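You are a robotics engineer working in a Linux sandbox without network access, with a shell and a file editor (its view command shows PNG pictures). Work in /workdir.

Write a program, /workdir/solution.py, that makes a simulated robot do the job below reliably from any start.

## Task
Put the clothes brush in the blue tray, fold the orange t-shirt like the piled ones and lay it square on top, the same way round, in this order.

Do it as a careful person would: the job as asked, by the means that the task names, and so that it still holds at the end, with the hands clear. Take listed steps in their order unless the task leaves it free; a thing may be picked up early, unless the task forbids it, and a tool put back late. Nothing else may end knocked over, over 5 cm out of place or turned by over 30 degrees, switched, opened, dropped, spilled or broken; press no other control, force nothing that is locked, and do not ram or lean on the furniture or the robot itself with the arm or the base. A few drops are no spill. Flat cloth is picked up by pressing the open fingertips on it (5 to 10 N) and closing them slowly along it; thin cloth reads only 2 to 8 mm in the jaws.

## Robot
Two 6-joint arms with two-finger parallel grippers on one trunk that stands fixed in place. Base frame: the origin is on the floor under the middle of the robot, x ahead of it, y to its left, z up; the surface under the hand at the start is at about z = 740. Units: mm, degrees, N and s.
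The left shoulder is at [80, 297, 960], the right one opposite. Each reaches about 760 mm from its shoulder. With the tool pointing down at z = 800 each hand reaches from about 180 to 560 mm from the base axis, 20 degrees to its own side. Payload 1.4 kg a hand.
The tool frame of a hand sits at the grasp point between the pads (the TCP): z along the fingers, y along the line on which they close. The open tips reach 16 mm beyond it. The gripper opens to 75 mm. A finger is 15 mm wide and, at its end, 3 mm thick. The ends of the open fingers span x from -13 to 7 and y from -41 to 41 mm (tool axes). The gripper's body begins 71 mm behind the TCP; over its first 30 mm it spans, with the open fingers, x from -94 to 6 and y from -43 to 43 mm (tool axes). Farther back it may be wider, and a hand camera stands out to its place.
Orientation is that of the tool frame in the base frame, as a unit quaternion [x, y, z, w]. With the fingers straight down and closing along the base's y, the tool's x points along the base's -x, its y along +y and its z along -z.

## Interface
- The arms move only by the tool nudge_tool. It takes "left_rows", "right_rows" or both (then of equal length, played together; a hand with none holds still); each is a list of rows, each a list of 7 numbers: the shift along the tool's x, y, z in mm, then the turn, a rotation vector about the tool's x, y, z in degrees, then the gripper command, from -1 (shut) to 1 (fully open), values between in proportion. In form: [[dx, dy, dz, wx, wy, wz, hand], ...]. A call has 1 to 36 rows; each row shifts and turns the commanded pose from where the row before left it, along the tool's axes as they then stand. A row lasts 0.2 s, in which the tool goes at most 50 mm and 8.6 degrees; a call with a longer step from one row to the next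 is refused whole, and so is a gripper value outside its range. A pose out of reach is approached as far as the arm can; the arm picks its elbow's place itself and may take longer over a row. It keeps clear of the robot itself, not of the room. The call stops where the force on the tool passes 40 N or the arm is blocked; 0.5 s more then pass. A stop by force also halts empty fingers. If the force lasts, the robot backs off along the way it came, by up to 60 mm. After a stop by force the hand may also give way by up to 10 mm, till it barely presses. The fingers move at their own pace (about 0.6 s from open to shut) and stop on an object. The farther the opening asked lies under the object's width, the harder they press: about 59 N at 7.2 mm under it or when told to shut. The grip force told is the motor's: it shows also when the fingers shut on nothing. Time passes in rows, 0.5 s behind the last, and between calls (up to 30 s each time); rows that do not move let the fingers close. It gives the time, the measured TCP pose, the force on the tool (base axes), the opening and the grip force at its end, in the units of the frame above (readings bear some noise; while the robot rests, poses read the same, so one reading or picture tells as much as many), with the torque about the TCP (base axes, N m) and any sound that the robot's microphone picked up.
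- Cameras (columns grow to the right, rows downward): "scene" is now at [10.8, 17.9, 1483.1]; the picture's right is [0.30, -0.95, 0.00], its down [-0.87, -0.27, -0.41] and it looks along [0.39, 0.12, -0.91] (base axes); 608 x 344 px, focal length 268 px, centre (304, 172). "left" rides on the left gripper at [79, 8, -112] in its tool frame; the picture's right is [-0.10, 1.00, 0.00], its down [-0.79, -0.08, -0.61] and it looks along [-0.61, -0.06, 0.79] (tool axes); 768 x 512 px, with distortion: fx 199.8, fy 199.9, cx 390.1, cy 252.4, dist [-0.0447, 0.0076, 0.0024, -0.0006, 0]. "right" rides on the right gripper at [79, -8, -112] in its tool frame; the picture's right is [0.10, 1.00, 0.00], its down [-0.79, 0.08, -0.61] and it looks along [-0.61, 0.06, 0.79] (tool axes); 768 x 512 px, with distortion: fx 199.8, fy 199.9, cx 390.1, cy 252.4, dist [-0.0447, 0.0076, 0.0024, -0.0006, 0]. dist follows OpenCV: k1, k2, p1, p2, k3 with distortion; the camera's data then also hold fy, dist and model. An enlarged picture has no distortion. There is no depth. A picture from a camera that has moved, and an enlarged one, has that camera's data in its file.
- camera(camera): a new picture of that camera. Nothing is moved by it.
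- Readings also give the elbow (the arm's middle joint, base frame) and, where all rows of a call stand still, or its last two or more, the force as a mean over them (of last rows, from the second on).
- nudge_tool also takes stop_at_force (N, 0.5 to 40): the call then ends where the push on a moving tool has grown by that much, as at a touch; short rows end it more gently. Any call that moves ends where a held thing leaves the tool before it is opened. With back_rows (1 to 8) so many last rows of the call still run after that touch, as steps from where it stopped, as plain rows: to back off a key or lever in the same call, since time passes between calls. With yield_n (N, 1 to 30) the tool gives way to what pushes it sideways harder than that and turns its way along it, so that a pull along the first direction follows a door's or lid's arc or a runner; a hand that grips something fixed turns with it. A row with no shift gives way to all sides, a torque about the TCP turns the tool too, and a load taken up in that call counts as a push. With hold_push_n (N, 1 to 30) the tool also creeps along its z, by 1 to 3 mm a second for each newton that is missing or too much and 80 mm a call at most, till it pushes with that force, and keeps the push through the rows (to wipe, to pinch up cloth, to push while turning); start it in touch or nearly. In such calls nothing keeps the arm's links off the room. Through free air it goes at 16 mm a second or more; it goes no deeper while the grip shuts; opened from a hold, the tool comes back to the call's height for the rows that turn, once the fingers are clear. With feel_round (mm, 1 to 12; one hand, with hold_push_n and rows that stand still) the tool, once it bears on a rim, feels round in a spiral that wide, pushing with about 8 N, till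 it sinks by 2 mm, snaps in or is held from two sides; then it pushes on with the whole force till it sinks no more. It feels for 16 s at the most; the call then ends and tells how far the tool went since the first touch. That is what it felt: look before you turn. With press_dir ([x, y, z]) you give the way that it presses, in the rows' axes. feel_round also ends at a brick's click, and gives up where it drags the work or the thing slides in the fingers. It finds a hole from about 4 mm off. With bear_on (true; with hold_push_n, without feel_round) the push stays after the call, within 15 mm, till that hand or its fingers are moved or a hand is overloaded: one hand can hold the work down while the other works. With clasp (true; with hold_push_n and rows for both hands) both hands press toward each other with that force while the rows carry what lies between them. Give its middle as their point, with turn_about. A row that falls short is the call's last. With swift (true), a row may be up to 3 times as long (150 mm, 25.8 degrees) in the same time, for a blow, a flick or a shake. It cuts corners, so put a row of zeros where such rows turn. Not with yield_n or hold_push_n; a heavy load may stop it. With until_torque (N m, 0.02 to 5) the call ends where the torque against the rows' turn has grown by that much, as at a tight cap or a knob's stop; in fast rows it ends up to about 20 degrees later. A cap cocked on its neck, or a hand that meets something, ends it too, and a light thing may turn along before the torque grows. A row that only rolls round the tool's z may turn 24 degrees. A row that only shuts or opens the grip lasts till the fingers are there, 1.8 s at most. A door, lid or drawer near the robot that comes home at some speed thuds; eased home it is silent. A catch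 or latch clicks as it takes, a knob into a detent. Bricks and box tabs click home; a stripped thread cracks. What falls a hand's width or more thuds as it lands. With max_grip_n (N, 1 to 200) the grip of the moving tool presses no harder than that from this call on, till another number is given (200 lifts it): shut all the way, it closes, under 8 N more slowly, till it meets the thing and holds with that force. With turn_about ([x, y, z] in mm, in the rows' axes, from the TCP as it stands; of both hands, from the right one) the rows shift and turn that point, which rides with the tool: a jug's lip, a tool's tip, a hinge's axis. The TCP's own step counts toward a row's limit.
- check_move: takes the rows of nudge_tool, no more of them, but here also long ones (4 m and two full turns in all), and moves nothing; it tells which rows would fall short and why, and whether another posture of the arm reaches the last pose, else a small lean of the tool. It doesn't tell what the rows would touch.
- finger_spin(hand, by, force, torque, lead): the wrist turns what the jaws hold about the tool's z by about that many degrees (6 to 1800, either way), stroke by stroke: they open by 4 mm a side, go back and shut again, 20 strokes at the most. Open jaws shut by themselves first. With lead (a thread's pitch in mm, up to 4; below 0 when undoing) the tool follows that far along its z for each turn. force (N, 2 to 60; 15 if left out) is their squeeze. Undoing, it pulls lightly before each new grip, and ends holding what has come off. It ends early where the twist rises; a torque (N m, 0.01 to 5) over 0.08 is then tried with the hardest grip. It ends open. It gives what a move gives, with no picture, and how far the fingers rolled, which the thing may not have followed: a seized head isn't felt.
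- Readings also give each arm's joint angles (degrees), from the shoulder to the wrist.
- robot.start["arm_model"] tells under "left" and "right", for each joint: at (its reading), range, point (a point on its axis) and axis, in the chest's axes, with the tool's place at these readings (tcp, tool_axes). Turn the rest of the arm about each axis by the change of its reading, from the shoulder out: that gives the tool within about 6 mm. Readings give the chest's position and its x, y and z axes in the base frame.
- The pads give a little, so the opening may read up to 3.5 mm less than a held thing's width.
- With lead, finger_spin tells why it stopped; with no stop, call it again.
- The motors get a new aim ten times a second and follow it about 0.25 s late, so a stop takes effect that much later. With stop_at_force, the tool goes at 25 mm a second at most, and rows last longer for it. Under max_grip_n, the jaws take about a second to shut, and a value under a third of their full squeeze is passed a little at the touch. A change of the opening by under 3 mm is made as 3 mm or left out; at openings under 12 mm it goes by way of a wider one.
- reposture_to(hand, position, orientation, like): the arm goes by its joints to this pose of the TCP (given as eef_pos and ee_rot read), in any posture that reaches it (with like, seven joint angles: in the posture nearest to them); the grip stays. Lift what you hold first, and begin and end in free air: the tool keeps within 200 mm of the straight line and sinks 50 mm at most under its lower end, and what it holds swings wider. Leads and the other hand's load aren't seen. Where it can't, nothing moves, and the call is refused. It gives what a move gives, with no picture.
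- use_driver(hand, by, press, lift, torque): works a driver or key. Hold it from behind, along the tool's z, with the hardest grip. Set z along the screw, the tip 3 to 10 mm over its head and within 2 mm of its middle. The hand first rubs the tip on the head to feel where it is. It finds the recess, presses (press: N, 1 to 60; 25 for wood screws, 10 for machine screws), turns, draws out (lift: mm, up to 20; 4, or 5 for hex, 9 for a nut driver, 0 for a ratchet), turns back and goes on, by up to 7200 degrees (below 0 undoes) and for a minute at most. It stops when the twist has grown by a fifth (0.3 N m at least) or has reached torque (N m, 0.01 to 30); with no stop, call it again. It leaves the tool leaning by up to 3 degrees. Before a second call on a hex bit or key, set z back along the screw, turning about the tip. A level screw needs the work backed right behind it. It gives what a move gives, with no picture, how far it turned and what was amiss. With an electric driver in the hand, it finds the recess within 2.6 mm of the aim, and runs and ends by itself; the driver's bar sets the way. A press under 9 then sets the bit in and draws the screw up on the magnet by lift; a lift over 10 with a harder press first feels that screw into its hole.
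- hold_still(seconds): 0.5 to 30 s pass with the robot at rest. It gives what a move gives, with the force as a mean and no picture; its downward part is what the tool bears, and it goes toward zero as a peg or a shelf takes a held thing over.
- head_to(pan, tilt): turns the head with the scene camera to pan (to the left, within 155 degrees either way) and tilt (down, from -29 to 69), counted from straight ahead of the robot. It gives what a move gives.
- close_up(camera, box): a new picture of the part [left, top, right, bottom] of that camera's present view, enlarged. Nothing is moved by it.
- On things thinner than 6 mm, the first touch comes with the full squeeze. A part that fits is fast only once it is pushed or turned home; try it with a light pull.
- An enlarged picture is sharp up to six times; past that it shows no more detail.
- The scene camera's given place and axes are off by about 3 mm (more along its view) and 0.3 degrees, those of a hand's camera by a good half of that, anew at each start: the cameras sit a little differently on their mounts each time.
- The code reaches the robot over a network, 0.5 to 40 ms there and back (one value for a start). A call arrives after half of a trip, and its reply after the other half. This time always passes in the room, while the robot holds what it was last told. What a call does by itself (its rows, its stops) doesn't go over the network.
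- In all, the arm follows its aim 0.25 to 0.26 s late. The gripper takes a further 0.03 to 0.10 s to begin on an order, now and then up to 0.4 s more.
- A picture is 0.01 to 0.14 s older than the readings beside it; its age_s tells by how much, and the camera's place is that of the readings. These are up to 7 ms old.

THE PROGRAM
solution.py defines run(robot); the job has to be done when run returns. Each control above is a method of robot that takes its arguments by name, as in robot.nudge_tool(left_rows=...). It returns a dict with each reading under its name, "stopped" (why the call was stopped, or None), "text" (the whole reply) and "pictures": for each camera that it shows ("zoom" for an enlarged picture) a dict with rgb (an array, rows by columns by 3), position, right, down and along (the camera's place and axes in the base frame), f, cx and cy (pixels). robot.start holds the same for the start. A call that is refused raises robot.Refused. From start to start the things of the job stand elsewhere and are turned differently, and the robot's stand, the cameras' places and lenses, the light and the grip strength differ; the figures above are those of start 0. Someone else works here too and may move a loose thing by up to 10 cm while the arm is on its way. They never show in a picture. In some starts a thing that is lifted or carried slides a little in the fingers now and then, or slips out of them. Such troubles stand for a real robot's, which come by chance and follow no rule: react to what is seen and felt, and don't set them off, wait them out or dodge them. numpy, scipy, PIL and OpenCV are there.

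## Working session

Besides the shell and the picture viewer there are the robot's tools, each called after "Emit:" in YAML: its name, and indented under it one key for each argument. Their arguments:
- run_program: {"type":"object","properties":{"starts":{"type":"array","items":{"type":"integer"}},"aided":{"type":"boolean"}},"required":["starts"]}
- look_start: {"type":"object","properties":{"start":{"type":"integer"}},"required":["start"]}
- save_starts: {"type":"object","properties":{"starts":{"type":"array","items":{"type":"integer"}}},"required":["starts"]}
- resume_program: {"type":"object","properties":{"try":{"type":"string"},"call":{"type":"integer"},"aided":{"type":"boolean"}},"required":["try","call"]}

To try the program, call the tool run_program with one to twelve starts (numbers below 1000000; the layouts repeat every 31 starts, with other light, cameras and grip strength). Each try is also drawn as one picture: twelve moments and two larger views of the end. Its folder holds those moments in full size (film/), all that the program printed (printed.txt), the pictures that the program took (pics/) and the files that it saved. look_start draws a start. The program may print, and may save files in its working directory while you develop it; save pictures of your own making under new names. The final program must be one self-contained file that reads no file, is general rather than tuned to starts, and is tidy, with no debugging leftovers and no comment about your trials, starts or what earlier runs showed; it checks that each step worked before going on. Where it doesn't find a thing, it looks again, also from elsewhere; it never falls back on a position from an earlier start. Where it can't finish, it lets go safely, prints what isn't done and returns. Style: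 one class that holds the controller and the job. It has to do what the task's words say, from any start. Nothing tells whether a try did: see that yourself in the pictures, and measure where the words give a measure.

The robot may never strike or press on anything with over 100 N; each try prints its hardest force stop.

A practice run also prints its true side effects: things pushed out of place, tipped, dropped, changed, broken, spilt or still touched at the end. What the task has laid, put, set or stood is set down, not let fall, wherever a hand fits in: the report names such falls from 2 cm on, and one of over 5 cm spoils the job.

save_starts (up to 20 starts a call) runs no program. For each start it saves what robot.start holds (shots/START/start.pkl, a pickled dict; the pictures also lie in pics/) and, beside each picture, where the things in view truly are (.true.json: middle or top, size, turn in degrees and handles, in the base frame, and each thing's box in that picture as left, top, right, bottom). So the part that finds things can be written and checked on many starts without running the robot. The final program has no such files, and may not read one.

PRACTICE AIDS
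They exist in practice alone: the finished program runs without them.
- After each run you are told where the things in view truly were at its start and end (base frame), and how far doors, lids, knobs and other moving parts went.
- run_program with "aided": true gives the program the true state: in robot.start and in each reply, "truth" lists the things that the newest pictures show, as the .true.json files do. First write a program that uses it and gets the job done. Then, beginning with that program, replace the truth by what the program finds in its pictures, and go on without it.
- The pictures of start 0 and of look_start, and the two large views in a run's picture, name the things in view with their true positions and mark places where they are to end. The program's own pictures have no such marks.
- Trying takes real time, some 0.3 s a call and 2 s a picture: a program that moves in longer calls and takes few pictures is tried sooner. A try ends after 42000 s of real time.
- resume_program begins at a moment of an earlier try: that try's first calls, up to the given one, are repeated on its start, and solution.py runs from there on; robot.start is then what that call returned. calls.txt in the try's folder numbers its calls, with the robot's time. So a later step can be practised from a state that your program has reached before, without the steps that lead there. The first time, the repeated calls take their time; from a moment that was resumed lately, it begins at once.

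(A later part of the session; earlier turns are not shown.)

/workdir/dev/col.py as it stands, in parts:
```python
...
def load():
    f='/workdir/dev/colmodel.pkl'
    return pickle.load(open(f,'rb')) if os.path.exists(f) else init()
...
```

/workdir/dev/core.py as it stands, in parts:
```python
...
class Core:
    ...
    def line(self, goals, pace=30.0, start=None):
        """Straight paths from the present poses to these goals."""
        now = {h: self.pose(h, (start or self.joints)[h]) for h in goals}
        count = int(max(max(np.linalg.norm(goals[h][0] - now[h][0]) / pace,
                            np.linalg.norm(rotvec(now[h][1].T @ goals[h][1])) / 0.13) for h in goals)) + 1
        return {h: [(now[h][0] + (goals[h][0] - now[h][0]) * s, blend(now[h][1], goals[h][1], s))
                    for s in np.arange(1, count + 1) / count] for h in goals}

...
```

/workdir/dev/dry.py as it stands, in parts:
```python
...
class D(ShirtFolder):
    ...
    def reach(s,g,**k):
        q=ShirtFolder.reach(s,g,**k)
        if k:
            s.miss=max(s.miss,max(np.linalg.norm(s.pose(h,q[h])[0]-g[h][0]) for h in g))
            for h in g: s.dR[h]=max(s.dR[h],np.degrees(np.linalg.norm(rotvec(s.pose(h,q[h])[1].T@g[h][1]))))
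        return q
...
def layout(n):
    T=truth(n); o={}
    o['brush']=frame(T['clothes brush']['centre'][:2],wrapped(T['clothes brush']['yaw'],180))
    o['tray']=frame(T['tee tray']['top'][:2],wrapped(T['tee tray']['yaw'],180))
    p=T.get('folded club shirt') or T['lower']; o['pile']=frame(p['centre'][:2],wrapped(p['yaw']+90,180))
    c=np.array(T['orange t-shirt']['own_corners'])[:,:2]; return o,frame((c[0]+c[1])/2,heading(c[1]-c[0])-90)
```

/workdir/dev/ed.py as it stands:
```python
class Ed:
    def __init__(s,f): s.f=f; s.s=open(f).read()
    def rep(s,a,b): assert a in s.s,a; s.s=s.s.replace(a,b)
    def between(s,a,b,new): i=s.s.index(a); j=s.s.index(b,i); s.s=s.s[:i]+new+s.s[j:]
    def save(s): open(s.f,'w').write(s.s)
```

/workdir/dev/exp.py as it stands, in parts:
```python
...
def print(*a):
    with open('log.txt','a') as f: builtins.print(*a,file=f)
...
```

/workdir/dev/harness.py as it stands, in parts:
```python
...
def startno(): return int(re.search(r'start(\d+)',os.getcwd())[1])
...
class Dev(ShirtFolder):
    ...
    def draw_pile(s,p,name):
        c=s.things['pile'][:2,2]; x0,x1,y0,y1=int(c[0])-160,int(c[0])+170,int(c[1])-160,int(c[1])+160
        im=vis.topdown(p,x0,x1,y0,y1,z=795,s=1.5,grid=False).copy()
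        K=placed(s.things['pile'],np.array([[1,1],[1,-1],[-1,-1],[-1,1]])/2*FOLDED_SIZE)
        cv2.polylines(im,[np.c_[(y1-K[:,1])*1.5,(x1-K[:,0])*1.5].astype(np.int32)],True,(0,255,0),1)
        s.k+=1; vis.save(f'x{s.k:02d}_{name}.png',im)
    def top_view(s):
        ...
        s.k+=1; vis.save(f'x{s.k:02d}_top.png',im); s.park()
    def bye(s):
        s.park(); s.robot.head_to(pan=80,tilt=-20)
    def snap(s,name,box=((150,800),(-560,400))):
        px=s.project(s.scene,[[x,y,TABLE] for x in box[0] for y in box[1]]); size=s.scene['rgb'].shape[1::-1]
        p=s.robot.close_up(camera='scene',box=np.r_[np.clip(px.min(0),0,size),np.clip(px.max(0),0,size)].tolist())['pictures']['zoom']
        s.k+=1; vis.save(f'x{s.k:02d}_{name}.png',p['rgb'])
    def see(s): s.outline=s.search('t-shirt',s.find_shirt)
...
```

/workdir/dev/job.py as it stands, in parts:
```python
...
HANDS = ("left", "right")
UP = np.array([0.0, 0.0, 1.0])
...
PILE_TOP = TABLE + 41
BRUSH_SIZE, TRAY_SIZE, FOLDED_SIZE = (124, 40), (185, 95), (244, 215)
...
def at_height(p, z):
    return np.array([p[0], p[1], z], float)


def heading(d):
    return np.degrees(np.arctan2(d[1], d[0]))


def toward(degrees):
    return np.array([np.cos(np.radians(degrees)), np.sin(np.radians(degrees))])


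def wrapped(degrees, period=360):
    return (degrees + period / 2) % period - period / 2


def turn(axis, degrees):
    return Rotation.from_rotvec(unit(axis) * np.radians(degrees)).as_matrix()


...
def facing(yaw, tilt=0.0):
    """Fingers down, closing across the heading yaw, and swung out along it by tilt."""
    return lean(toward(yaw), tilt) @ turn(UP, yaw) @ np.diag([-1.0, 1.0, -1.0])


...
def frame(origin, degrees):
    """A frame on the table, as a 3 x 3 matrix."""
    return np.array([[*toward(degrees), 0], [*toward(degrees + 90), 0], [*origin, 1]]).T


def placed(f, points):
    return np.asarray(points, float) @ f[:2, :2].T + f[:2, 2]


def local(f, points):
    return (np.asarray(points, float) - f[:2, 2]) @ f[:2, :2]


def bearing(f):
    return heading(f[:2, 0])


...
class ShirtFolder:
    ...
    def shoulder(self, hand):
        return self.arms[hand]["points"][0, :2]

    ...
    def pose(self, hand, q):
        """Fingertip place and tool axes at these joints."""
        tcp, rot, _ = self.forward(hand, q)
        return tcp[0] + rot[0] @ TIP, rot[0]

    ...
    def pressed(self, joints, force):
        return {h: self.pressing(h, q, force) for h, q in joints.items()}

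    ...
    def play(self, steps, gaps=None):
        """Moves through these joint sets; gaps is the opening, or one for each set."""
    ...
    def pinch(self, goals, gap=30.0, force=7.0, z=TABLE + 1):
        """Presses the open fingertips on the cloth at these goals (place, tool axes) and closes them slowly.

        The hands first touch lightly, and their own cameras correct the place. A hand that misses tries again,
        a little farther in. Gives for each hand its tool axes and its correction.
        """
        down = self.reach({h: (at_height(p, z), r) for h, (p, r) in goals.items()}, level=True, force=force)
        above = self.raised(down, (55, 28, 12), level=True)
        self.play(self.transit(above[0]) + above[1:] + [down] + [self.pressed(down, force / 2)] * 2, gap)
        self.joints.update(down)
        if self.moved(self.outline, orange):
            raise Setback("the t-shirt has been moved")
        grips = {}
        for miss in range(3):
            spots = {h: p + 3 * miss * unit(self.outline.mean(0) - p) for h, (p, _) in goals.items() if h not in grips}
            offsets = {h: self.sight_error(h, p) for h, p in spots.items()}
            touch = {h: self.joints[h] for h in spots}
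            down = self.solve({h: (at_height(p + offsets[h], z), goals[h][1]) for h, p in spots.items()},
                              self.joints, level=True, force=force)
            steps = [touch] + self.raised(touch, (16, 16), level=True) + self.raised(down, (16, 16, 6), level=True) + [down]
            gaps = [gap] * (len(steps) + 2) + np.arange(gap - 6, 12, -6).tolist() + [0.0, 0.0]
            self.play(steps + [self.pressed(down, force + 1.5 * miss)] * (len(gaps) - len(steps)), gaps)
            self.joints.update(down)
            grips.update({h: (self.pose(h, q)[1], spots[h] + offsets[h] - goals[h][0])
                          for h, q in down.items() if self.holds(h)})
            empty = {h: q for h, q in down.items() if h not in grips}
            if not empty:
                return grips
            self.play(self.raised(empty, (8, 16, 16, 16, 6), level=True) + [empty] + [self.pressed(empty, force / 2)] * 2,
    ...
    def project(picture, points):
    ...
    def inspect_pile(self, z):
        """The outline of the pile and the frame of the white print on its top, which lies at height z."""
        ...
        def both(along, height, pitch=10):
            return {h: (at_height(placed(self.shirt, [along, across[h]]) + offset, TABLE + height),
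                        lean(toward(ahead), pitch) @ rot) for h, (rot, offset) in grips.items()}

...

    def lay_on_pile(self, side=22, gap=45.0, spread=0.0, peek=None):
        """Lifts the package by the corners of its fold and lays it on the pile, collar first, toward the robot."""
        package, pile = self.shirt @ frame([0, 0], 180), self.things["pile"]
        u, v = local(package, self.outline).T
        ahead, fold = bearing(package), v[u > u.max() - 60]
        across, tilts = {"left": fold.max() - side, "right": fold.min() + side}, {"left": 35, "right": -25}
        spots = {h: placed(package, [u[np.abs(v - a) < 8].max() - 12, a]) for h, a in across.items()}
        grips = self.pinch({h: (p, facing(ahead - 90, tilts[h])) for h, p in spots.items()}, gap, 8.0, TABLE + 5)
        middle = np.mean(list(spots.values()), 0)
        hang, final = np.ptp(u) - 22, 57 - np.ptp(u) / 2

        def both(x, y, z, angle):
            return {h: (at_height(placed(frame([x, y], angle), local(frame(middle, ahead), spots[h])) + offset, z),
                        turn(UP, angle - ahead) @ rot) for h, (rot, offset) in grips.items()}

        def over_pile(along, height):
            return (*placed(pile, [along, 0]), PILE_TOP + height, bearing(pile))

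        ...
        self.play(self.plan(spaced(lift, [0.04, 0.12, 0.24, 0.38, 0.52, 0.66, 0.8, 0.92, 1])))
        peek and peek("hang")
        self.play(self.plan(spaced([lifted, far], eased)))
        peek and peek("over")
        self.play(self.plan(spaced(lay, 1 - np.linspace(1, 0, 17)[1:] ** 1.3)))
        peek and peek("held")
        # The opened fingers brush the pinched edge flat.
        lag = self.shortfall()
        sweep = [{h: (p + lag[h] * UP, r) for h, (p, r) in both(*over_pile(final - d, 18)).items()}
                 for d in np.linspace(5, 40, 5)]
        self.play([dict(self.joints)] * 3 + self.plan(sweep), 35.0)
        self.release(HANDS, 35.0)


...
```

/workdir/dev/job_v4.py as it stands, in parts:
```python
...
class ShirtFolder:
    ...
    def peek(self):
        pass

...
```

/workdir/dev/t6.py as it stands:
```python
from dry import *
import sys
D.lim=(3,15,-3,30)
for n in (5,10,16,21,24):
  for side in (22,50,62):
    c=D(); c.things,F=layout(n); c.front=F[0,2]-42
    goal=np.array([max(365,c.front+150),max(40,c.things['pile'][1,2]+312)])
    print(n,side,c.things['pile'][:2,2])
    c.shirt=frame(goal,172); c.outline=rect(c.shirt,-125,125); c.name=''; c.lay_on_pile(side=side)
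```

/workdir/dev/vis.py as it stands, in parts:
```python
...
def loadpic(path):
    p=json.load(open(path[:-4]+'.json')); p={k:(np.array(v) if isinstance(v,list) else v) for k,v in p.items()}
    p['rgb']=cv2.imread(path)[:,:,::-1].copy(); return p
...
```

View /workdir/dev/t.png

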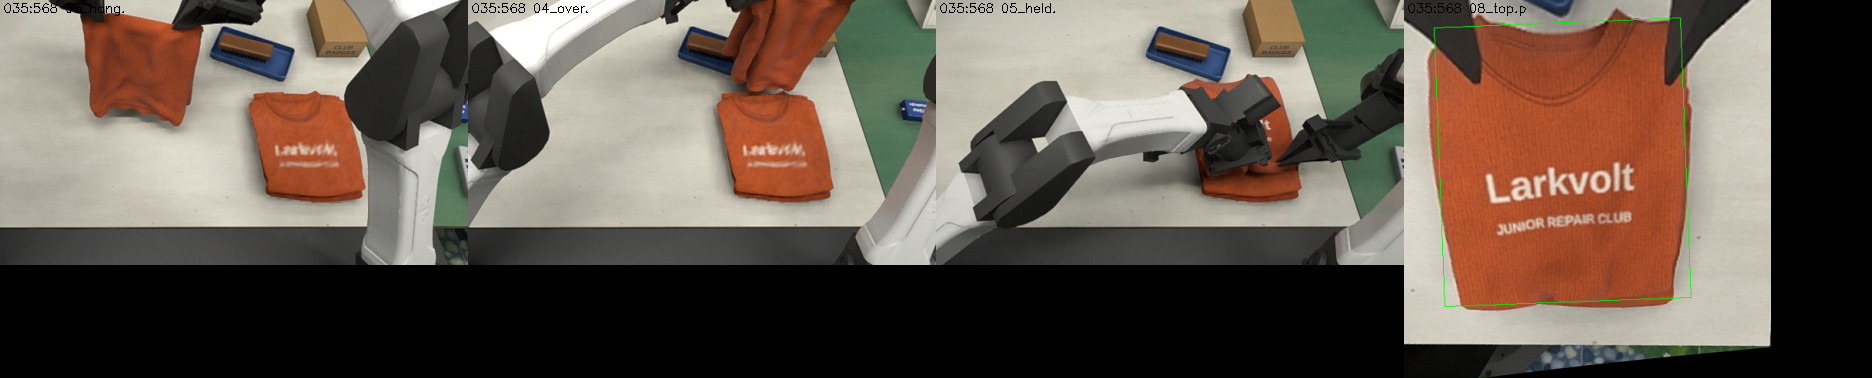

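```bash
cd /workdir/dev; cat > t7.py <<'E'
from dry import *
R=[]
for n in range(31):
    T,F=layout(n); p=T['pile']; far=placed(p,[153,55]); d=np.linalg.norm(far-[80,297])
    corners=placed(T['tray'],np.array([[1,1],[1,-1],[-1,1],[-1,-1]])/2*TRAY_SIZE); g=local(p,corners)[:,0].min()-122
    R.append((round(d),n,p[:2,2].round().tolist(),round(bearing(p)),'hem',F[:2,2].round().tolist(),'traygap',round(g)))
for r in sorted(R): print(*r)
E
python t7.py; python - <<'E'
import sys; sys.path.insert(0,'/workdir/dev')
from dry import *
c=D()
for h in HANDS: print(h,np.degrees(c.arms[h]['limits']).round().tolist(), c.arms[h]['points'].round().tolist())
for d in (680,700,720,740,760,780,800):
    tip=np.r_[np.array([80,297])+d*toward(-54),1035]
    q=c.reach({'left':(tip,facing(-90,35))}); p,r=c.pose('left',q['left']); print(d,(p-tip).round(),r[:,2].round(2),r[:,1].round(2),np.degrees(q['left']).round())
E
```

```text
619 28 [368.0, -219.0] 7 hem [244.0, 277.0] traygap 87
626 27 [310.0, -253.0] 0 hem [194.0, 227.0] traygap 43
628 19 [306.0, -269.0] 3 hem [194.0, 227.0] traygap 52
629 22 [322.0, -258.0] 3 hem [201.0, 202.0] traygap 51
631 25 [320.0, -272.0] 6 hem [194.0, 227.0] traygap 43
636 11 [325.0, -258.0] 1 hem [194.0, 227.0] traygap 73
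637 24 [366.0, -231.0] 3 hem [244.0, 277.0] traygap 90
640 26 [310.0, -267.0] -1 hem [194.0, 227.0] traygap 137
646 0 [323.0, -282.0] 4 hem [194.0, 227.0] traygap 64
658 1 [310.0, -307.0] 4 hem [194.0, 177.0] traygap 53
665 5 [421.0, -230.0] 7 hem [294.0, 227.0] traygap 47
668 12 [419.0, -221.0] 3 hem [294.0, 277.0] traygap 89
669 7 [365.0, -274.0] 3 hem [244.0, 227.0] traygap 42
669 13 [373.0, -271.0] 4 hem [244.0, 227.0] traygap 83
671 14 [415.0, -218.0] 0 hem [280.0, 260.0] traygap 35
674 29 [314.0, -306.0] -1 hem [194.0, 177.0] traygap 119
677 30 [320.0, -296.0] -4 hem [210.0, 212.0] traygap 47
684 10 [362.0, -289.0] 1 hem [244.0, 227.0] traygap 34
688 4 [412.0, -257.0] 3 hem [294.0, 227.0] traygap 46
692 3 [322.0, -346.0] 6 hem [194.0, 127.0] traygap 116
697 6 [364.0, -304.0] 1 hem [244.0, 227.0] traygap 144
704 23 [414.0, -285.0] 5 hem [294.0, 227.0] traygap 98
710 15 [374.0, -306.0] -1 hem [244.0, 177.0] traygap 49
717 17 [316.0, -367.0] 2 hem [194.0, 127.0] traygap 41
719 8 [318.0, -365.0] 1 hem [208.0, 108.0] traygap 85
719 20 [316.0, -389.0] 8 hem [194.0, 127.0] traygap 68
736 9 [307.0, -395.0] 2 hem [194.0, 127.0] traygap 120
743 21 [370.0, -341.0] -4 hem [244.0, 177.0] traygap 45
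765 2 [304.0, -424.0] 0 hem [194.0, 77.0] traygap 86
777 18 [356.0, -413.0] 2 hem [240.0, 56.0] traygap 77
796 16 [366.0, -425.0] 1 hem [234.0, 58.0] traygap 66
left [[-144.0, 169.0], [-84.0, 114.0], [34.0, 171.0], [-84.0, 84.0], [6.0, 174.0], [-114.0, 114.0]] [[60.0, 300.0, 919.0], [80.0, 297.0, 960.0], [159.0, 286.0, 1212.0], [408.0, 250.0, 1193.0], [447.0, 245.0, 1119.0], [408.0, 250.0, 1084.0]]
right [[-144.0, 169.0], [-84.0, 114.0], [34.0, 171.0], [-84.0, 84.0], [6.0, 174.0], [-114.0, 114.0]] [[60.0, -300.0, 919.0], [77.0, -289.0, 960.0], [151.0, -240.0, 1209.0], [361.0, -102.0, 1193.0], [394.0, -80.0, 1119.0], [362.0, -102.0, 1084.0]]
680 [-0.  0. -0.] [ 0.3  -0.87 -0.4 ] [0.94 0.21 0.25] [ 49.  55.  34.  26.  70. -25.]
700 [-0.  0. -0.] [ 0.33 -0.89 -0.32] [0.93 0.25 0.28] [ 49.  57.  34.  18.  71. -24.]
720 [-0.  0. -0.] [ 0.37 -0.9  -0.23] [0.91 0.29 0.31] [ 50.  60.  34.  10.  72. -23.]
740 [-0.  0. -0.] [ 0.41 -0.9  -0.13] [0.88 0.35 0.34] [ 50.  63.  34.   0.  75. -22.]
760 [-0.  0. -0.] [ 0.46 -0.89  0.03] [0.82 0.43 0.37] [ 51.  68.  34. -13.  79. -22.]
780 [-6.  8. -1.] [ 0.48 -0.85  0.21] [0.63 0.5  0.59] [ 53.  74.  34. -30.  82. -35.]
800 [-17.  23.  -3.] [ 0.45 -0.88  0.19] [0.48 0.41 0.78] [ 53.  75.  33. -29.  80. -50.]
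```

```bash
cd /workdir/dev; python - <<'E'
import cv2,glob,numpy as np
fs=[sorted(glob.glob('/workdir/runs/032_start568/x*print.png'))[0],sorted(glob.glob('/workdir/runs/035_start568/x*print.png'))[-1],sorted(glob.glob('/workdir/runs/035_start568/x*top.png'))[-1]]
cv2.imwrite('t.png',np.hstack([cv2.imread(f) for f in fs]))
E
python - <<'E'
import json
for t in json.load(open('/workdir/shots/10/pics/000_scene.true.json'))['things']:
    if 'shirt' in t['name']: print(t)
E
```

```text
{'name': 'orange t-shirt', 'centre': [504.0, 240.0, 742.0], 'corners': [[645.0, -27.0, 743.0], [617.0, 521.0, 743.0], [235.0, 409.0, 743.0], [254.0, 45.0, 742.0]], 'top_z': 747.0, 'own_corners': [[254.0, 45.0, 742.0], [235.0, 409.0, 743.0], [617.0, 521.0, 743.0], [645.0, -27.0, 743.0]], 'lies_open': 1.0, 'neck': [728.0, 252.0, 742.0], 'box': [206, 89, 372, 221]}
{'name': 'folded club shirt', 'centre': [362.0, -289.0, 771.0], 'size': [215.0, 244.0, 21.0], 'yaw': -89.0, 'tilt': 0, 'foot_top_z': [761.0, 781.0], 'box': [406, 181, 483, 269]}
{'name': 'folded club shirt', 'centre': [360.0, -297.0, 750.0], 'size': [215.0, 244.0, 21.0], 'yaw': -92.0, 'tilt': 0, 'foot_top_z': [738.0, 762.0], 'box': [404, 225, 475, 274]}
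```

View /workdir/dev/t.png

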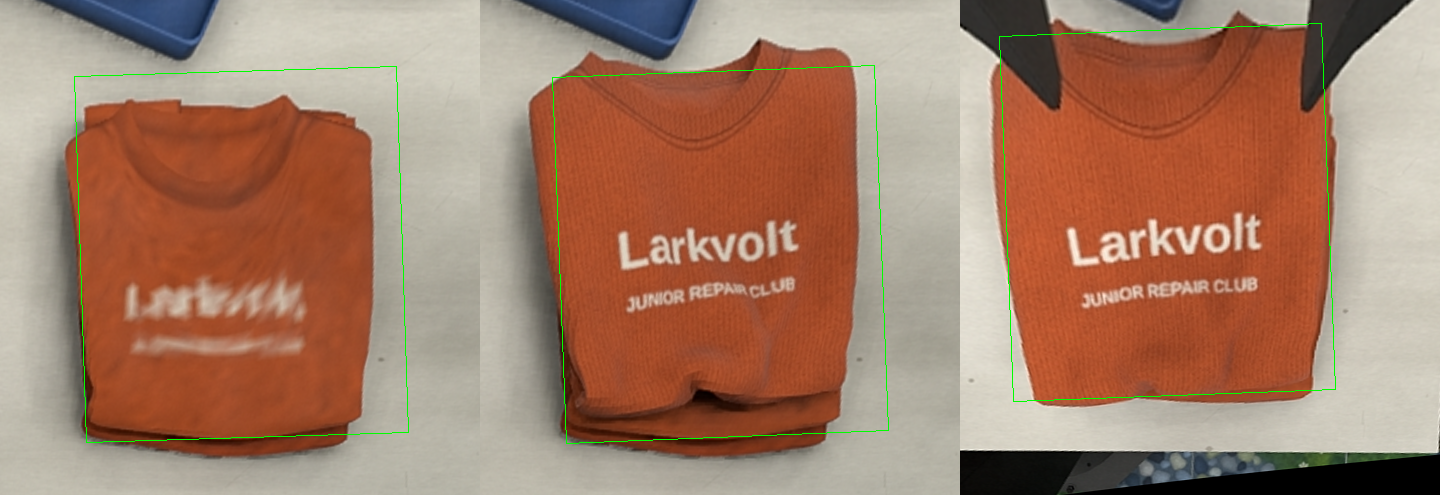

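```bash
cd /workdir/dev; python - <<'E'
from ed import Ed
e=Ed('job.py')
e.between('            gaps = [gap] * (len(steps) + 2) + np.arange(gap - 6','            self.joints.update(down)\n            grips.update','''            press, closing = self.pressed(down, force + 1.5 * miss), np.arange(gap - 6, 12, -6).tolist() + [0.0, 0.0]
            self.play(steps + [press] * 2, gap)
            self.play([press] * len(closing), closing)
''')
e.rep('def lay_on_pile(self, side=22, gap=45.0, spread=0.0, peek=None):','def lay_on_pile(self, side=48, gap=45.0, spread=3.0, outward=20.0, peek=None):')
e.rep('''        across, tilts = {"left": fold.max() - side, "right": fold.min() + side}, {"left": 35, "right": -25}
''','''        across, tilts = {"left": fold.max() - side, "right": fold.min() + side}, {"left": 35, "right": -25}
        beyond = np.linalg.norm(placed(pile, [153, across["left"]]) - self.shoulder("left")) - 768
        across["left"] += np.clip(1.2 * beyond, 0, side - 26)
''')
e.rep('''        middle = np.mean(list(spots.values()), 0)
''','''        middle = placed(package, [np.mean(local(package, list(spots.values()))[:, 0]), (fold.max() + fold.min()) / 2])
''')
e.rep('''        def both(x, y, z, angle):
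            return {h: (at_height(placed(frame([x, y], angle), local(frame(middle, ahead), spots[h])) + offset, z),
                        turn(UP, angle - ahead) @ rot) for h, (rot, offset) in grips.items()}
''','''        def both(x, y, z, angle, apart=spread):
            places = {h: local(frame(middle, ahead), spots[h]) + [0, apart * s] for h, s in zip(HANDS, (1, -1))}
            return {h: (at_height(placed(frame([x, y], angle), places[h]) + offset, z), turn(UP, angle - ahead) @ rot)
                    for h, (rot, offset) in grips.items()}
''')
e.rep('''for h, (p, r) in both(*over_pile(final - d, 18)).items()}''','''for h, (p, r) in both(*over_pile(final - d, 18), spread + outward * d / 40).items()}''')
e.save()
e=Ed('harness.py')
e.rep('''    def bye(s):''','''    def peek(s,name):
        s.snap(name,((150,750),(-620,200)) if name!='hang' else ((150,750),(-300,400)))
        if name=='held':
            p=s.robot.camera(camera='right')['pictures']['right']; s.draw_pile(p,'hand')
    def bye(s):''')
e.save()
E
cat > ../solution.py <<'E'
import sys; sys.path.insert(0,'/workdir/dev')
from harness import *
def run(robot):
    st=startno()
    c=Dev(robot,(f'032_start{st}','turned')); c.see()
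    c.lay_on_pile(peek=lambda n:n!='hang' and c.peek(n)); c.inspect_pile(PILE_TOP+12); c.top_view()
E
python t6.py 2>&1 | sed -n '/^16 50/,/^16 62/p'
```

```text
16 50 [ 366. -425.]
    lay_on_pile: rows 21 room 75 miss 3 dR 72/33 jump 16
    lay_on_pile: rows 17 room 72 miss 1 dR 66/30 jump 14
16 62 [ 366. -425.]
```

Emit:
resume_program:
  try: "032_start563"
  call: 69

```text
start 563: the program ran to its end; ended at 207 s after 23 calls; force stops 0; side effects: none; picture: runs/036_start563/film.png
truly, at the start (base frame, mm): clothes brush middle [395.0, -33.0, 757.0], turned 177.0 degrees; tee tray top [640.0, -183.0, 744.0], turned -87.0 degrees; orange t-shirt middle [554.0, 240.0, 742.0], its own corners (two of the hem, then the upper outer ends) [[304.0, 45.0, 742.0], [285.0, 409.0, 743.0], [667.0, 521.0, 743.0], [695.0, -27.0, 743.0]], the middle of its top edge [778.0, 252.0, 742.0], 100% lying open; folded club shirt middle [421.0, -230.0, 771.0], turned -83.0 degrees; folded club shirt middle [424.0, -234.0, 750.0], turned -86.0 degrees
truly, at the end (base frame, mm): clothes brush middle [648.0, -174.0, 761.0], turned 88.0 degrees; tee tray top [640.0, -183.0, 744.0], turned -87.0 degrees; orange t-shirt middle [429.0, -215.0, 794.0], its own corners (two of the hem, then the upper outer ends) [[543.0, -128.0, 776.0], [538.0, -315.0, 787.0], [502.0, -201.0, 794.0], [474.0, -238.0, 805.0]], the middle of its top edge [542.0, -186.0, 772.0], 30% lying open; paper tape roll middle [324.0, 560.0, 752.0], turned -90.0 degrees; remote middle [349.0, -620.0, 749.0], turned -10.0 degrees; preamp middle [489.0, -630.0, 751.0], turned -98.0 degrees; mailer left inner wall middle [406.0, -741.0, 741.0], turned to 0.0 degrees (shut 90.0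, open 0.0); mailer left wall top middle [406.0, -775.0, 741.0], turned to 0.0 degrees (shut 90.0, open 0.0); mailer left front ear middle [317.0, -819.0, 741.0], turned to -0.0 degrees (shut 90.0, open 0.0); mailer left outer wall middle [406.0, -810.0, 741.0], turned to -0.0 degrees (shut 90.0, open 0.0); folded club shirt middle [421.0, -230.0, 771.0], turned -83.0 degrees; mailer left back ear middle [495.0, -819.0, 741.0], turned to 0.0 degrees (shut 90.0, open 0.0); folded club shirt middle [424.0, -234.0, 750.0], turned -86.0 degrees; mailer front wall middle [316.0, -940.0, 741.0], turned to 0.0 degrees (shut 90.0, open 0.0); mailer left lid wing middle [586.0, -830.0, 741.0], turned to 0.0 degrees (shut 90.0, open 0.0)
truly, parts that move: mailer left inner wall turns from 90 (shut) to 0 (open) degrees: 0 at the start, 0 to 0 on the way, 0 at the end; mailer left wall top turns from 90 (shut) to 0 (open) degrees: 0 at the start, 0 to 0 on the way, 0 at the end; mailer left front ear turns from 90 (shut) to 0 (open) degrees: -0 at the start, -0 to -0 on the way, -0 at the end; mailer left outer wall turns from 90 (shut) to 0 (open) degrees: -0 at the start, -0 to -0 on the way, -0 at the end; mailer left back ear turns from 90 (shut) to 0 (open) degrees: 0 at the start, 0 to 0 on the way, 0 at the end; mailer front wall turns from 90 (shut) to 0 (open) degrees: 0 at the start, 0 to 0 on the way, 0 at the end; mailer left lid wing turns from 90 (shut) to 0 (open) degrees: 0 at the start, 0 to 0 on the way, 0 at the end
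```

Emit:
resume_program:
  try: "032_start574"
  call: 74

```text
start 574: the program ran to its end; ended at 239 s after 20 calls; force stops 0; side effects: none; picture: runs/037_start574/film.png
truly, at the start (base frame, mm): clothes brush middle [456.0, -222.0, 757.0], turned -4.0 degrees; tee tray top [609.0, -375.0, 744.0], turned -94.0 degrees; orange t-shirt middle [494.0, 74.0, 742.0], its own corners (two of the hem, then the upper outer ends) [[246.0, -124.0, 742.0], [223.0, 240.0, 743.0], [604.0, 356.0, 743.0], [638.0, -192.0, 743.0]], the middle of its top edge [718.0, 88.0, 742.0], 100% lying open; folded club shirt middle [366.0, -425.0, 771.0], turned -89.0 degrees; folded club shirt middle [364.0, -433.0, 750.0], turned -91.0 degrees; blue tray middle [609.0, -375.0, 751.0], turned -94.0 degrees; paper tape roll middle [274.0, 410.0, 752.0], turned -90.0 degrees
truly, at the end (base frame, mm): clothes brush middle [622.0, -371.0, 761.0], turned 92.0 degrees; tee tray top [609.0, -375.0, 744.0], turned -94.0 degrees; orange t-shirt middle [364.0, -428.0, 793.0], its own corners (two of the hem, then the upper outer ends) [[480.0, -370.0, 785.0], [480.0, -478.0, 789.0], [400.0, -393.0, 795.0], [411.0, -422.0, 786.0]], the middle of its top edge [483.0, -439.0, 784.0], 29% lying open; folded club shirt middle [366.0, -425.0, 771.0], turned -89.0 degrees; folded club shirt middle [364.0, -433.0, 750.0], turned -91.0 degrees; paper tape roll middle [274.0, 410.0, 752.0], turned -90.0 degrees; remote middle [299.0, -770.0, 749.0], turned -10.0 degrees; preamp middle [439.0, -780.0, 751.0], turned -98.0 degrees; badge carton middle [664.0, -570.0, 770.0], turned -90.0 degrees; mailer left inner wall middle [356.0, -891.0, 741.0], turned to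 0.0 degrees (shut 90.0, open 0.0); blue tray middle [609.0, -375.0, 751.0], turned -94.0 degrees; mailer left wall top middle [356.0, -925.0, 741.0], turned to 0.0 degrees (shut 90.0, open 0.0)
truly, parts that move: mailer left inner wall turns from 90 (shut) to 0 (open) degrees: 0 at the start, 0 to 0 on the way, 0 at the end; mailer left wall top turns from 90 (shut) to 0 (open) degrees: 0 at the start, 0 to 0 on the way, 0 at the end
```

Emit:
resume_program:
  try: "032_start579"
  call: 88

```text
start 579: the program ran to its end; ended at 268 s after 20 calls; force stops 0; side effects: none; picture: runs/038_start579/film.png
truly, at the start (base frame, mm): clothes brush middle [333.0, -129.0, 757.0], turned -9.0 degrees; tee tray top [589.0, -308.0, 744.0], turned -95.0 degrees; orange t-shirt middle [504.0, 190.0, 742.0], its own corners (two of the hem, then the upper outer ends) [[254.0, -5.0, 742.0], [235.0, 359.0, 743.0], [617.0, 471.0, 743.0], [645.0, -77.0, 743.0]], the middle of its top edge [728.0, 202.0, 742.0], 100% lying open; folded club shirt middle [370.0, -341.0, 771.0], turned -94.0 degrees; folded club shirt middle [367.0, -352.0, 750.0], turned -97.0 degrees; blue tray middle [589.0, -308.0, 751.0], turned -95.0 degrees
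truly, at the end (base frame, mm): clothes brush middle [596.0, -297.0, 761.0], turned -93.0 degrees; tee tray top [589.0, -308.0, 744.0], turned -95.0 degrees; orange t-shirt middle [381.0, -344.0, 793.0], its own corners (two of the hem, then the upper outer ends) [[523.0, -266.0, 783.0], [499.0, -395.0, 782.0], [419.0, -305.0, 792.0], [425.0, -376.0, 802.0]], the middle of its top edge [495.0, -363.0, 785.0], 28% lying open; paper tape roll middle [274.0, 510.0, 752.0], turned -90.0 degrees; remote middle [299.0, -670.0, 749.0], turned -10.0 degrees; preamp middle [439.0, -680.0, 751.0], turned -98.0 degrees; folded club shirt middle [370.0, -341.0, 771.0], turned -94.0 degrees; folded club shirt middle [367.0, -352.0, 750.0], turned -97.0 degrees; mailer left inner wall middle [356.0, -791.0, 741.0], turned to 0.0 degrees (shut 90.0, open 0.0); mailer left wall top middle [356.0, -825.0, 741.0], turned to 0.0 degrees (shut 90.0, open 0.0); mailer left outer wall middle [356.0, -860.0, 741.0], turned to -0.0 degrees (shut 90.0, open 0.0); mailer left front ear middle [267.0, -869.0, 741.0], turned to -0.0 degrees (shut 90.0, open 0.0); mailer left back ear middle [445.0, -869.0, 741.0], turned to 0.0 degrees (shut 90.0, open 0.0); badge carton middle [664.0, -470.0, 770.0], turned -90.0 degrees; blue tray middle [589.0, -308.0, 751.0], turned -95.0 degrees
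truly, parts that move: mailer left inner wall turns from 90 (shut) to 0 (open) degrees: 0 at the start, 0 to 0 on the way, 0 at the end; mailer left outer wall turns from 90 (shut) to 0 (open) degrees: -0 at the start, -0 to -0 on the way, -0 at the end; mailer left front ear turns from 90 (shut) to 0 (open) degrees: -0 at the start, -0 to -0 on the way, -0 at the end; mailer left back ear turns from 90 (shut) to 0 (open) degrees: 0 at the start, 0 to 0 on the way, 0 at the end; mailer left wall top turns from 90 (shut) to 0 (open) degrees: 0 at the start, 0 to 0 on the way, 0 at the end
```

```bash
cd /workdir/dev; for r in 036 037 038; do grep -E "pinch|lay_on|sight|TOP|stack" ../runs/${r}_*/log.txt | sed -e 's/\. / /g; s/  */ /g; s/\[[0-9.]*\/[0-9]*\]//' | cut -c1-150; echo; done; python row.py 036,037,038 563,574,579 'over,held,hand,print,top' 0 360 0 360 1.0 5
```

```text
71  pinch | l [553 154 754] z[ 0.02 -0.57 -0.82] F[6 1 7] w45.0 | r [550 41 758] z[ 0.6 -0.22 -0.77] F[-3 -2 6] w45.0
sight left [548 152.] [-4 10.]
sight right [550 43.] [11 5.]
75  pinch | l [547 159 751] z[ 0 -0.59 -0.81] F[4 0 9] w45.0 | r [562 47 756] z[ 0.65 -0.22 -0.72] F[ 0 3 12] w45.0
76  pinch | l [539 157 752] z[-0.03 -0.6 -0.8 ] F[ 0 0 11] w7.4 | r [562 43 755] z[ 0.66 -0.24 -0.71] F[-3 1 11] w5.9
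77  lay_on_pile | l [ 506 162 1020] z[ 0.1 -0.6 -0.79] F[-6 0 -4] w6.2 | r [ 521 47 1019] z[ 0.76 -0.07 -0.65] F[1 1 0] w3.1
78  lay_on_pile | l [ 553 -148 1031] z[ 0.37 -0.79 -0.48] F[-7 5 -3] w6.2 | r [ 588 -262 1022] z[ 0.64 -0.13 -0.75] F[ 1 1 -1] w3.1
80  lay_on_pile | l [ 348 -188 816] z[ 0.08 -0.61 -0.79] F[ 3 -4 2] w5.9 | r [ 379 -289 812] z[ 0.68 -0.11 -0.73] F[0 2 2] w3.1
83  lay_on_pile | l [ 349 -189 816] z[ 0.07 -0.62 -0.78] F[-1 1 0] w35.0 | r [ 377 -292 809] z[ 0.67 -0.11 -0.73] F[0 1 2] w35.3
84  lay_on_pile | l [ 320 -181 807] z[ 0.13 -0.68 -0.72] F[ 5 -6 2] w35.3 | r [ 342 -313 795] z[ 0.59 -0.15 -0.79] F[ 1 2 -1] w35.3
stack print ([8.0, 24.0], 7.8) far,left [ 8 27.] near,right [13 -3.]
TOP size [246 242.] box [245 243.] angle 1.4 cam [ -40 -14 1062.]

76  pinch | l [492 139 748] z[-0.01 -0.56 -0.83] F[-1 0 6] w45.1 | r [491 -3 754] z[ 0.01 0.43 -0.9 ] F[1 0 6] w44.8
sight left [492 137.] [-4 2.]
sight right [487 -6.] [-7 -4.]
80  pinch | l [486 139 746] z[-0.01 -0.58 -0.82] F[1 1 9] w45.1 | r [482 -7 751] z[-0 0.44 -0.9 ] F[ 0 -2 9] w44.8
81  pinch | l [479 137 745] z[-0.04 -0.59 -0.81] F[0 0 8] w4.8 | r [475 -5 751] z[-0.03 0.46 -0.89] F[-2 -1 9] w5.9
82  lay_on_pile | l [ 442 141 1019] z[-0 -0.59 -0.81] F[-2 -1 -3] w4.8 | r [ 441 -12 1032] z[-0.01 0.45 -0.89] F[-6 -1 -4] w5.9
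83  lay_on_pile | l [ 504 -336 1025] z[ 0.44 -0.89 0.06] F[-5 5 -1] w4.8 | r [ 507 -482 1031] z[ 0.44 0.23 -0.87] F[-6 6 -4] w5.5
85  lay_on_pile | l [ 296 -345 815] z[ 0.1 -0.75 -0.66] F[-4 10 1] w4.4 | r [ 298 -494 812] z[-0.01 0.44 -0.9 ] F[0 1 2] w5.5
88  lay_on_pile | l [ 253 -321 778] z[ 0.03 -0.63 -0.78] F[ 3 -7 -1] w34.8 | r [ 259 -516 796] z[-0.01 0.43 -0.9 ] F[ 2 -1 1] w34.8
stack print ([-11.0, -8.0], -6.3) far,left [10 12.] near,right [9 9.]
TOP size [267 247.] box [249 235.] angle -9.1 cam [ -27 2 1068.]

90  pinch | l [514 102 755] z[-0.09 -0.56 -0.82] F[-4 1 6] w45.0 | r [490 -15 750] z[ 0.01 0.44 -0.9 ] F[4 1 4] w44.6
sight left [510 100.] [-2 2.]
sight right [487 -14.] [-4 -6.]
94  pinch | l [513 102 754] z[-0.1 -0.56 -0.82] F[ 1 1 10] w44.8 | r [483 -20 748] z[ 0 0.44 -0.9 ] F[0 0 8] w44.6
95  pinch | l [508 101 754] z[-0.12 -0.57 -0.81] F[-1 0 11] w8.0 | r [481 -19 747] z[-0.01 0.47 -0.89] F[0 0 8] w7.8
96  lay_on_pile | l [ 472 109 1024] z[ 0 -0.61 -0.79] F[-4 -1 -4] w7.0 | r [ 444 -15 1030] z[-0.01 0.46 -0.89] F[-8 -1 -4] w7.0
97  lay_on_pile | l [ 520 -283 1036] z[ 0.37 -0.91 -0.19] F[-6 8 -1] w6.8 | r [ 509 -413 1032] z[ 0.38 0.32 -0.87] F[-6 4 -4] w7.0
99  lay_on_pile | l [ 307 -281 818] z[-0.02 -0.6 -0.8 ] F[-3 7 1] w6.7 | r [ 298 -404 810] z[-0.04 0.44 -0.9 ] F[0 1 2] w7.0
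102  lay_on_pile | l [ 281 -269 803] z[ 0.01 -0.63 -0.77] F[ 4 -8 2] w35.0 | r [ 258 -420 794] z[-0.04 0.45 -0.89] F[2 0 0] w35.0
stack print ([-1.0, -5.0], -3.8) far,left [20 6.] near,right [12 4.]
TOP size [262 240.] box [249 236.] angle -6.3 cam [ -27 -5 1068.]
```

View /workdir/dev/t.png

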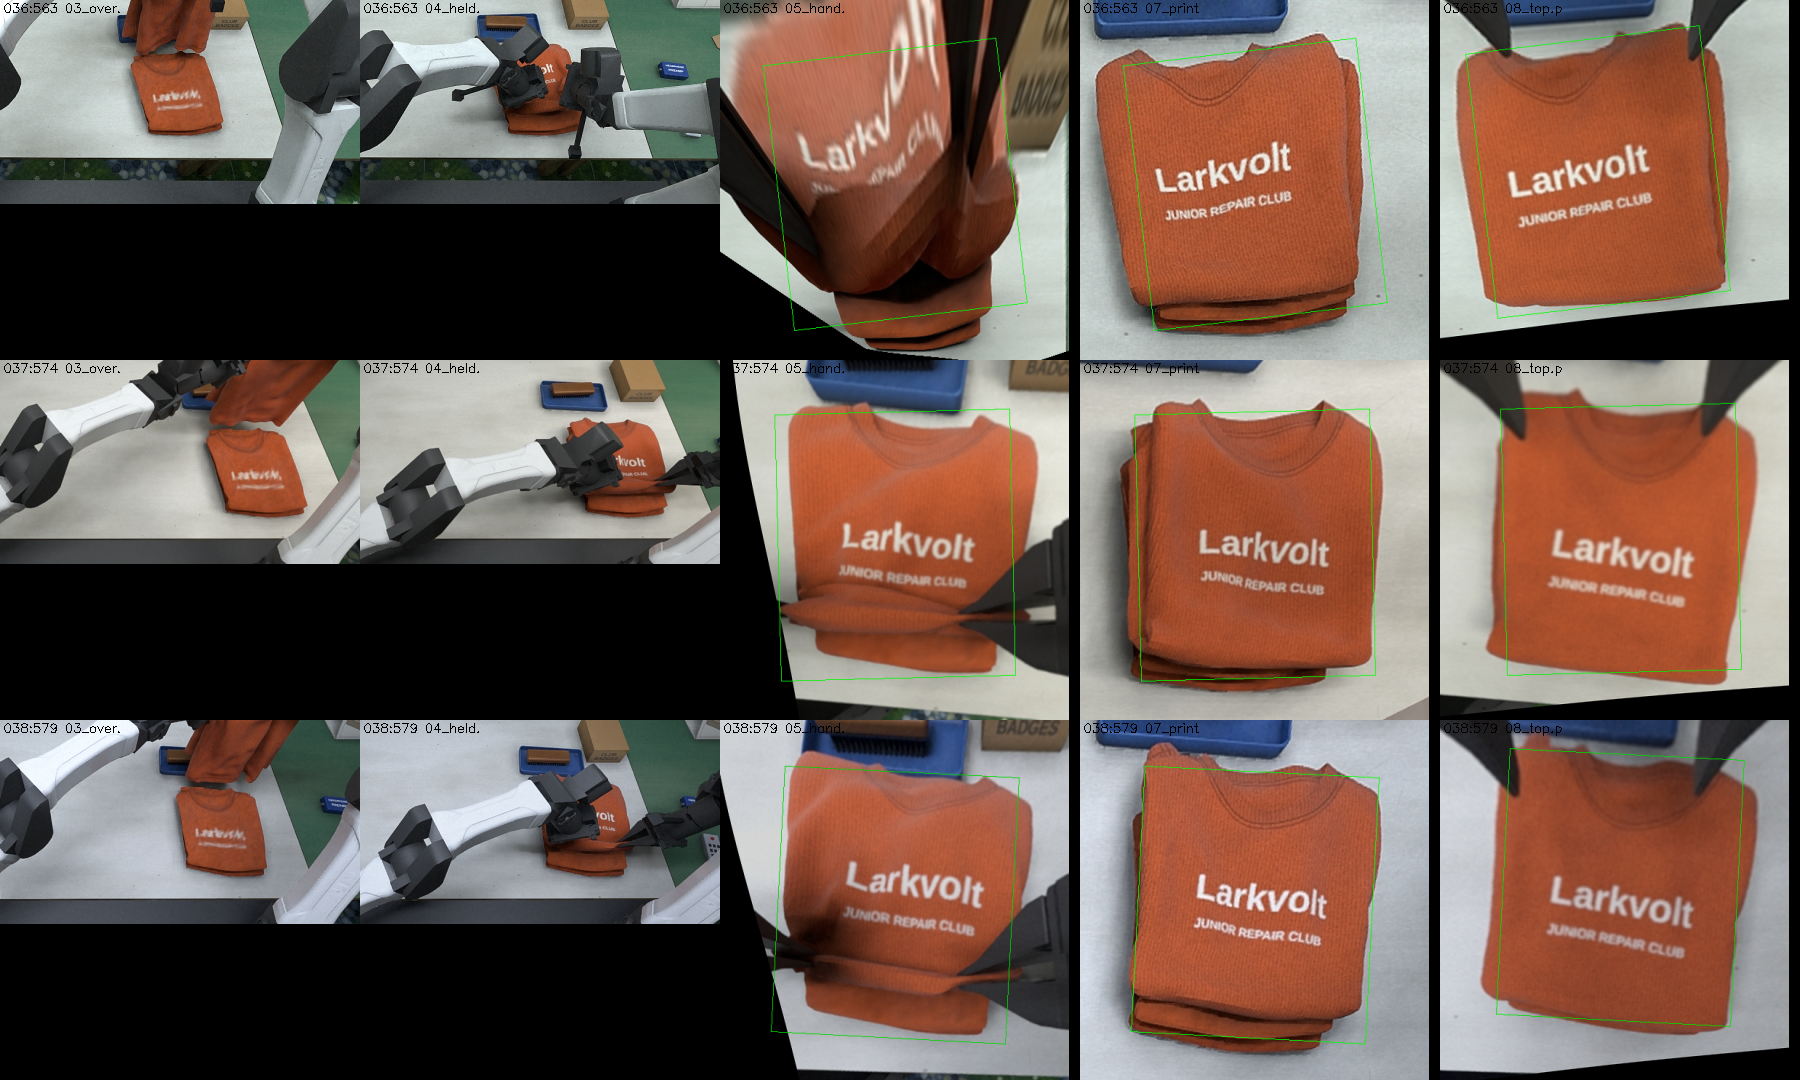

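```bash
cd /workdir/dev; cat > t8.py <<'E'
from dry import *
c=D(); c.things,F=layout(5)
for x,y in ((480,-20),(500,0),(515,25),(530,0),(530,25),(550,43),(550,0),(570,20)):
    o=f'{x},{y} d={np.hypot(x-80,y+297):.0f}'
    for yaw,t in ((-90,-25),(-90,-36),(-105,-36)):
        q=ShirtFolder.reach(c,{'right':(np.array([x,y,745.]),facing(yaw,t)),'left':(np.array([x,y+110,745.]),facing(-90,35))},level=True,force=8); p,r=c.pose('right',q['right'])
        o+=f' | yaw{wrapped(heading(r[:,1]),180):4.0f} z{r[:,2].round(2)} miss{np.linalg.norm(p-[x,y,745]):.0f}'
    print(o,np.degrees(q['right']).round())
E
python t8.py
```

```text
480,-20 d=487 | yaw   1 z[-0.01  0.28 -0.96] miss0 | yaw   1 z[-0.01  0.28 -0.96] miss0 | yaw   1 z[-0.01  0.28 -0.96] miss0 [ 24.  55.  79.  39.  75. 114.]
500,0 d=514 | yaw   2 z[-0.01  0.28 -0.96] miss0 | yaw   2 z[-0.01  0.28 -0.96] miss0 | yaw   2 z[-0.01  0.28 -0.96] miss0 [ 25.  62.  66.  45.  75. 114.]
515,25 d=541 | yaw   3 z[-0.02  0.35 -0.94] miss0 | yaw   3 z[-0.02  0.35 -0.94] miss0 | yaw   3 z[-0.02  0.35 -0.94] miss0 [ 26.  68.  56.  49.  71. 114.]
530,0 d=539 | yaw   1 z[-0.    0.28 -0.96] miss0 | yaw   1 z[-0.    0.28 -0.96] miss0 | yaw   1 z[-0.    0.28 -0.96] miss0 [ 24.  69.  52.  53.  75. 114.]
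530,25 d=553 | yaw   3 z[-0.02  0.28 -0.96] miss0 | yaw   3 z[-0.02  0.28 -0.96] miss0 | yaw   3 z[-0.01  0.28 -0.96] miss0 [ 26.  74.  41.  58.  75. 114.]
550,43 d=580 | yaw  69 z[ 0.59 -0.22 -0.77] miss0 | yaw  70 z[ 0.58 -0.2  -0.79] miss0 | yaw  68 z[ 0.6  -0.23 -0.77] miss0 [ 42.  78.  34.  48. 125.  58.]
550,0 d=556 | yaw  60 z[ 0.47 -0.26 -0.84] miss0 | yaw   0 z[-0.    0.28 -0.96] miss0 | yaw   0 z[-0.    0.28 -0.96] miss0 [ 23.  76.  37.  60.  75. 114.]
570,20 d=584 | yaw  67 z[ 0.6  -0.24 -0.77] miss0 | yaw  69 z[ 0.58 -0.22 -0.78] miss0 | yaw  67 z[ 0.6  -0.25 -0.76] miss0 [ 39.  78.  34.  46. 125.  56.]
```

```bash
cd /workdir/dev; cat vis.py | head -40; ls ../runs/036_start563/pics ../runs/035_start568/pics; cat ../runs/036_start563/calls.txt | tail -24 | cut -c1-100
```

```text
import numpy as np, cv2, json, sys
def loadpic(path):
    p=json.load(open(path[:-4]+'.json')); p={k:(np.array(v) if isinstance(v,list) else v) for k,v in p.items()}
    p['rgb']=cv2.imread(path)[:,:,::-1].copy(); return p
def project(p,P):
    d=np.asarray(P,float)-p['position']; z=d@p['along']; x=d@p['right']/z; y=d@p['down']/z
    if 'dist' in p:
        k1,k2,p1,p2,k3=p['dist']; r=x*x+y*y; g=1+k1*r+k2*r*r+k3*r**3
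        x,y=x*g+2*p1*x*y+p2*(r+2*x*x), y*g+p1*(r+2*y*y)+2*p2*x*y
    return np.stack([p['cx']+p['f']*x,p['cy']+p.get('fy',p['f'])*y],-1)
def topdown(p,x0=100,x1=900,y0=-600,y1=700,z=742,s=1.0,grid=True):
    xs=np.arange(x1,x0,-1/s); ys=np.arange(y1,y0,-1/s)
    X,Y=np.meshgrid(xs,ys,indexing='ij'); uv=project(p,np.stack([X,Y,np.full_like(X,z)],-1)).astype(np.float32)-0.5
    im=cv2.remap(p['rgb'],uv[...,0],uv[...,1],cv2.INTER_CUBIC)
    if grid:
        ov=im.copy()
        for x in range(int(np.ceil(x0/50))*50,int(x1),50):
            r=int((x1-x)*s); cv2.line(ov,(0,r),(im.shape[1],r),(0,160,255),1)
            if x%100==0: cv2.putText(im,str(x),(2,r-2),0,0.4,(255,255,0),1);cv2.putText(ov,str(x),(2,r-2),0,0.4,(255,255,0),1)
        for y in range(int(np.ceil(y0/50))*50,int(y1),50):
            c=int((y1-y)*s); cv2.line(ov,(c,0),(c,im.shape[0]),(0,160,255),1)
            if y%100==0: cv2.putText(im,str(y),(c+2,12),0,0.4,(255,255,0),1);cv2.putText(ov,str(y),(c+2,12),0,0.4,(255,255,0),1)
        im=cv2.addWeighted(im,0.75,ov,0.25,0)
    return im
def save(n,im): cv2.imwrite(n,im[:,:,::-1])
if __name__=='__main__':
    save('/workdir/dev/t.png',topdown(loadpic(sys.argv[1]),*[float(a) for a in sys.argv[2:]]))
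../runs/035_start568/pics:
099_zoom.json
099_zoom.png
100_zoom.json
100_zoom.png
103_zoom.json
103_zoom.png
104_left.json
104_left.png
105_right.json
105_right.png
109_zoom.json
109_zoom.png
111_zoom.json
111_zoom.png
113_zoom.json
113_zoom.png
118_zoom.json
118_zoom.png
120_right.json
120_right.png

../runs/036_start563/pics:
092_zoom.json
092_zoom.png
093_zoom.json
093_zoom.png
095_zoom.json
095_zoom.png
096_left.json
096_left.png
097_right.json
097_right.png
104_zoom.json
104_zoom.png
106_zoom.json
106_zoom.png
107_right.json
107_right.png
116_zoom.json
116_zoom.png
118_right.json
118_right.png
69 158.6 s close_up
70 158.7 s close_up
71 165.3 s nudge_tool
72 165.3 s close_up
73 165.6 s camera
74 165.6 s camera
75 168.2 s nudge_tool
76 175.8 s nudge_tool
77 178.4 s nudge_tool
78 181.4 s nudge_tool
79 181.4 s close_up
80 185.2 s nudge_tool
81 185.2 s close_up
82 185.3 s camera
83 191.3 s nudge_tool
84 193.2 s nudge_tool
85 195.4 s nudge_tool
86 200.4 s nudge_tool
87 201.2 s reposture_to
88 201.9 s reposture_to
89 202.0 s close_up
90 204.5 s nudge_tool
91 204.5 s camera
92 206.9 s nudge_tool
```

```bash
cd /workdir/dev; ls ../runs/037*/pics/*zoom.png ../runs/038*/pics/*zoom.png | xargs -n1 basename | tr '\n' ' '; cat > t9.py <<'E'
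from job import *
import vis,glob
R=[('035_start568',-3,(362,-289),1),('036_start563',-3,(421,-230),7),('037_start574',-3,(366,-425),1),('038_start579',-3,(370,-341),-4)]
ims=[]
for run,k,c,a in R:
    f=sorted(glob.glob(f'/workdir/runs/{run}/pics/*zoom.png'))[k]; p=vis.loadpic(f); P=frame(c,a)
    V,Z=np.meshgrid(np.arange(200,-200,-1.),np.arange(1060,740,-1.))
    pts=np.concatenate([placed(P,np.stack([V*0+145,V],-1)),Z[...,None]],-1)
    px=vis.project(p,pts).astype(np.float32)-.5; im=cv2.remap(p['rgb'],px[...,0],px[...,1],cv2.INTER_LINEAR)
    for v in(-107,0,107): cv2.line(im,(200-v,0),(200-v,320),(0,255,0))
    cv2.line(im,(0,1060-781),(400,1060-781),(0,255,0)); ims.append(im)
vis.save('t.png',np.hstack(ims))
E
python t9.py
```

```text
096_zoom.png 097_zoom.png 100_zoom.png 108_zoom.png 110_zoom.png 116_zoom.png 114_zoom.png 115_zoom.png 117_zoom.png 125_zoom.png 127_zoom.png 133_zoom.png 
```

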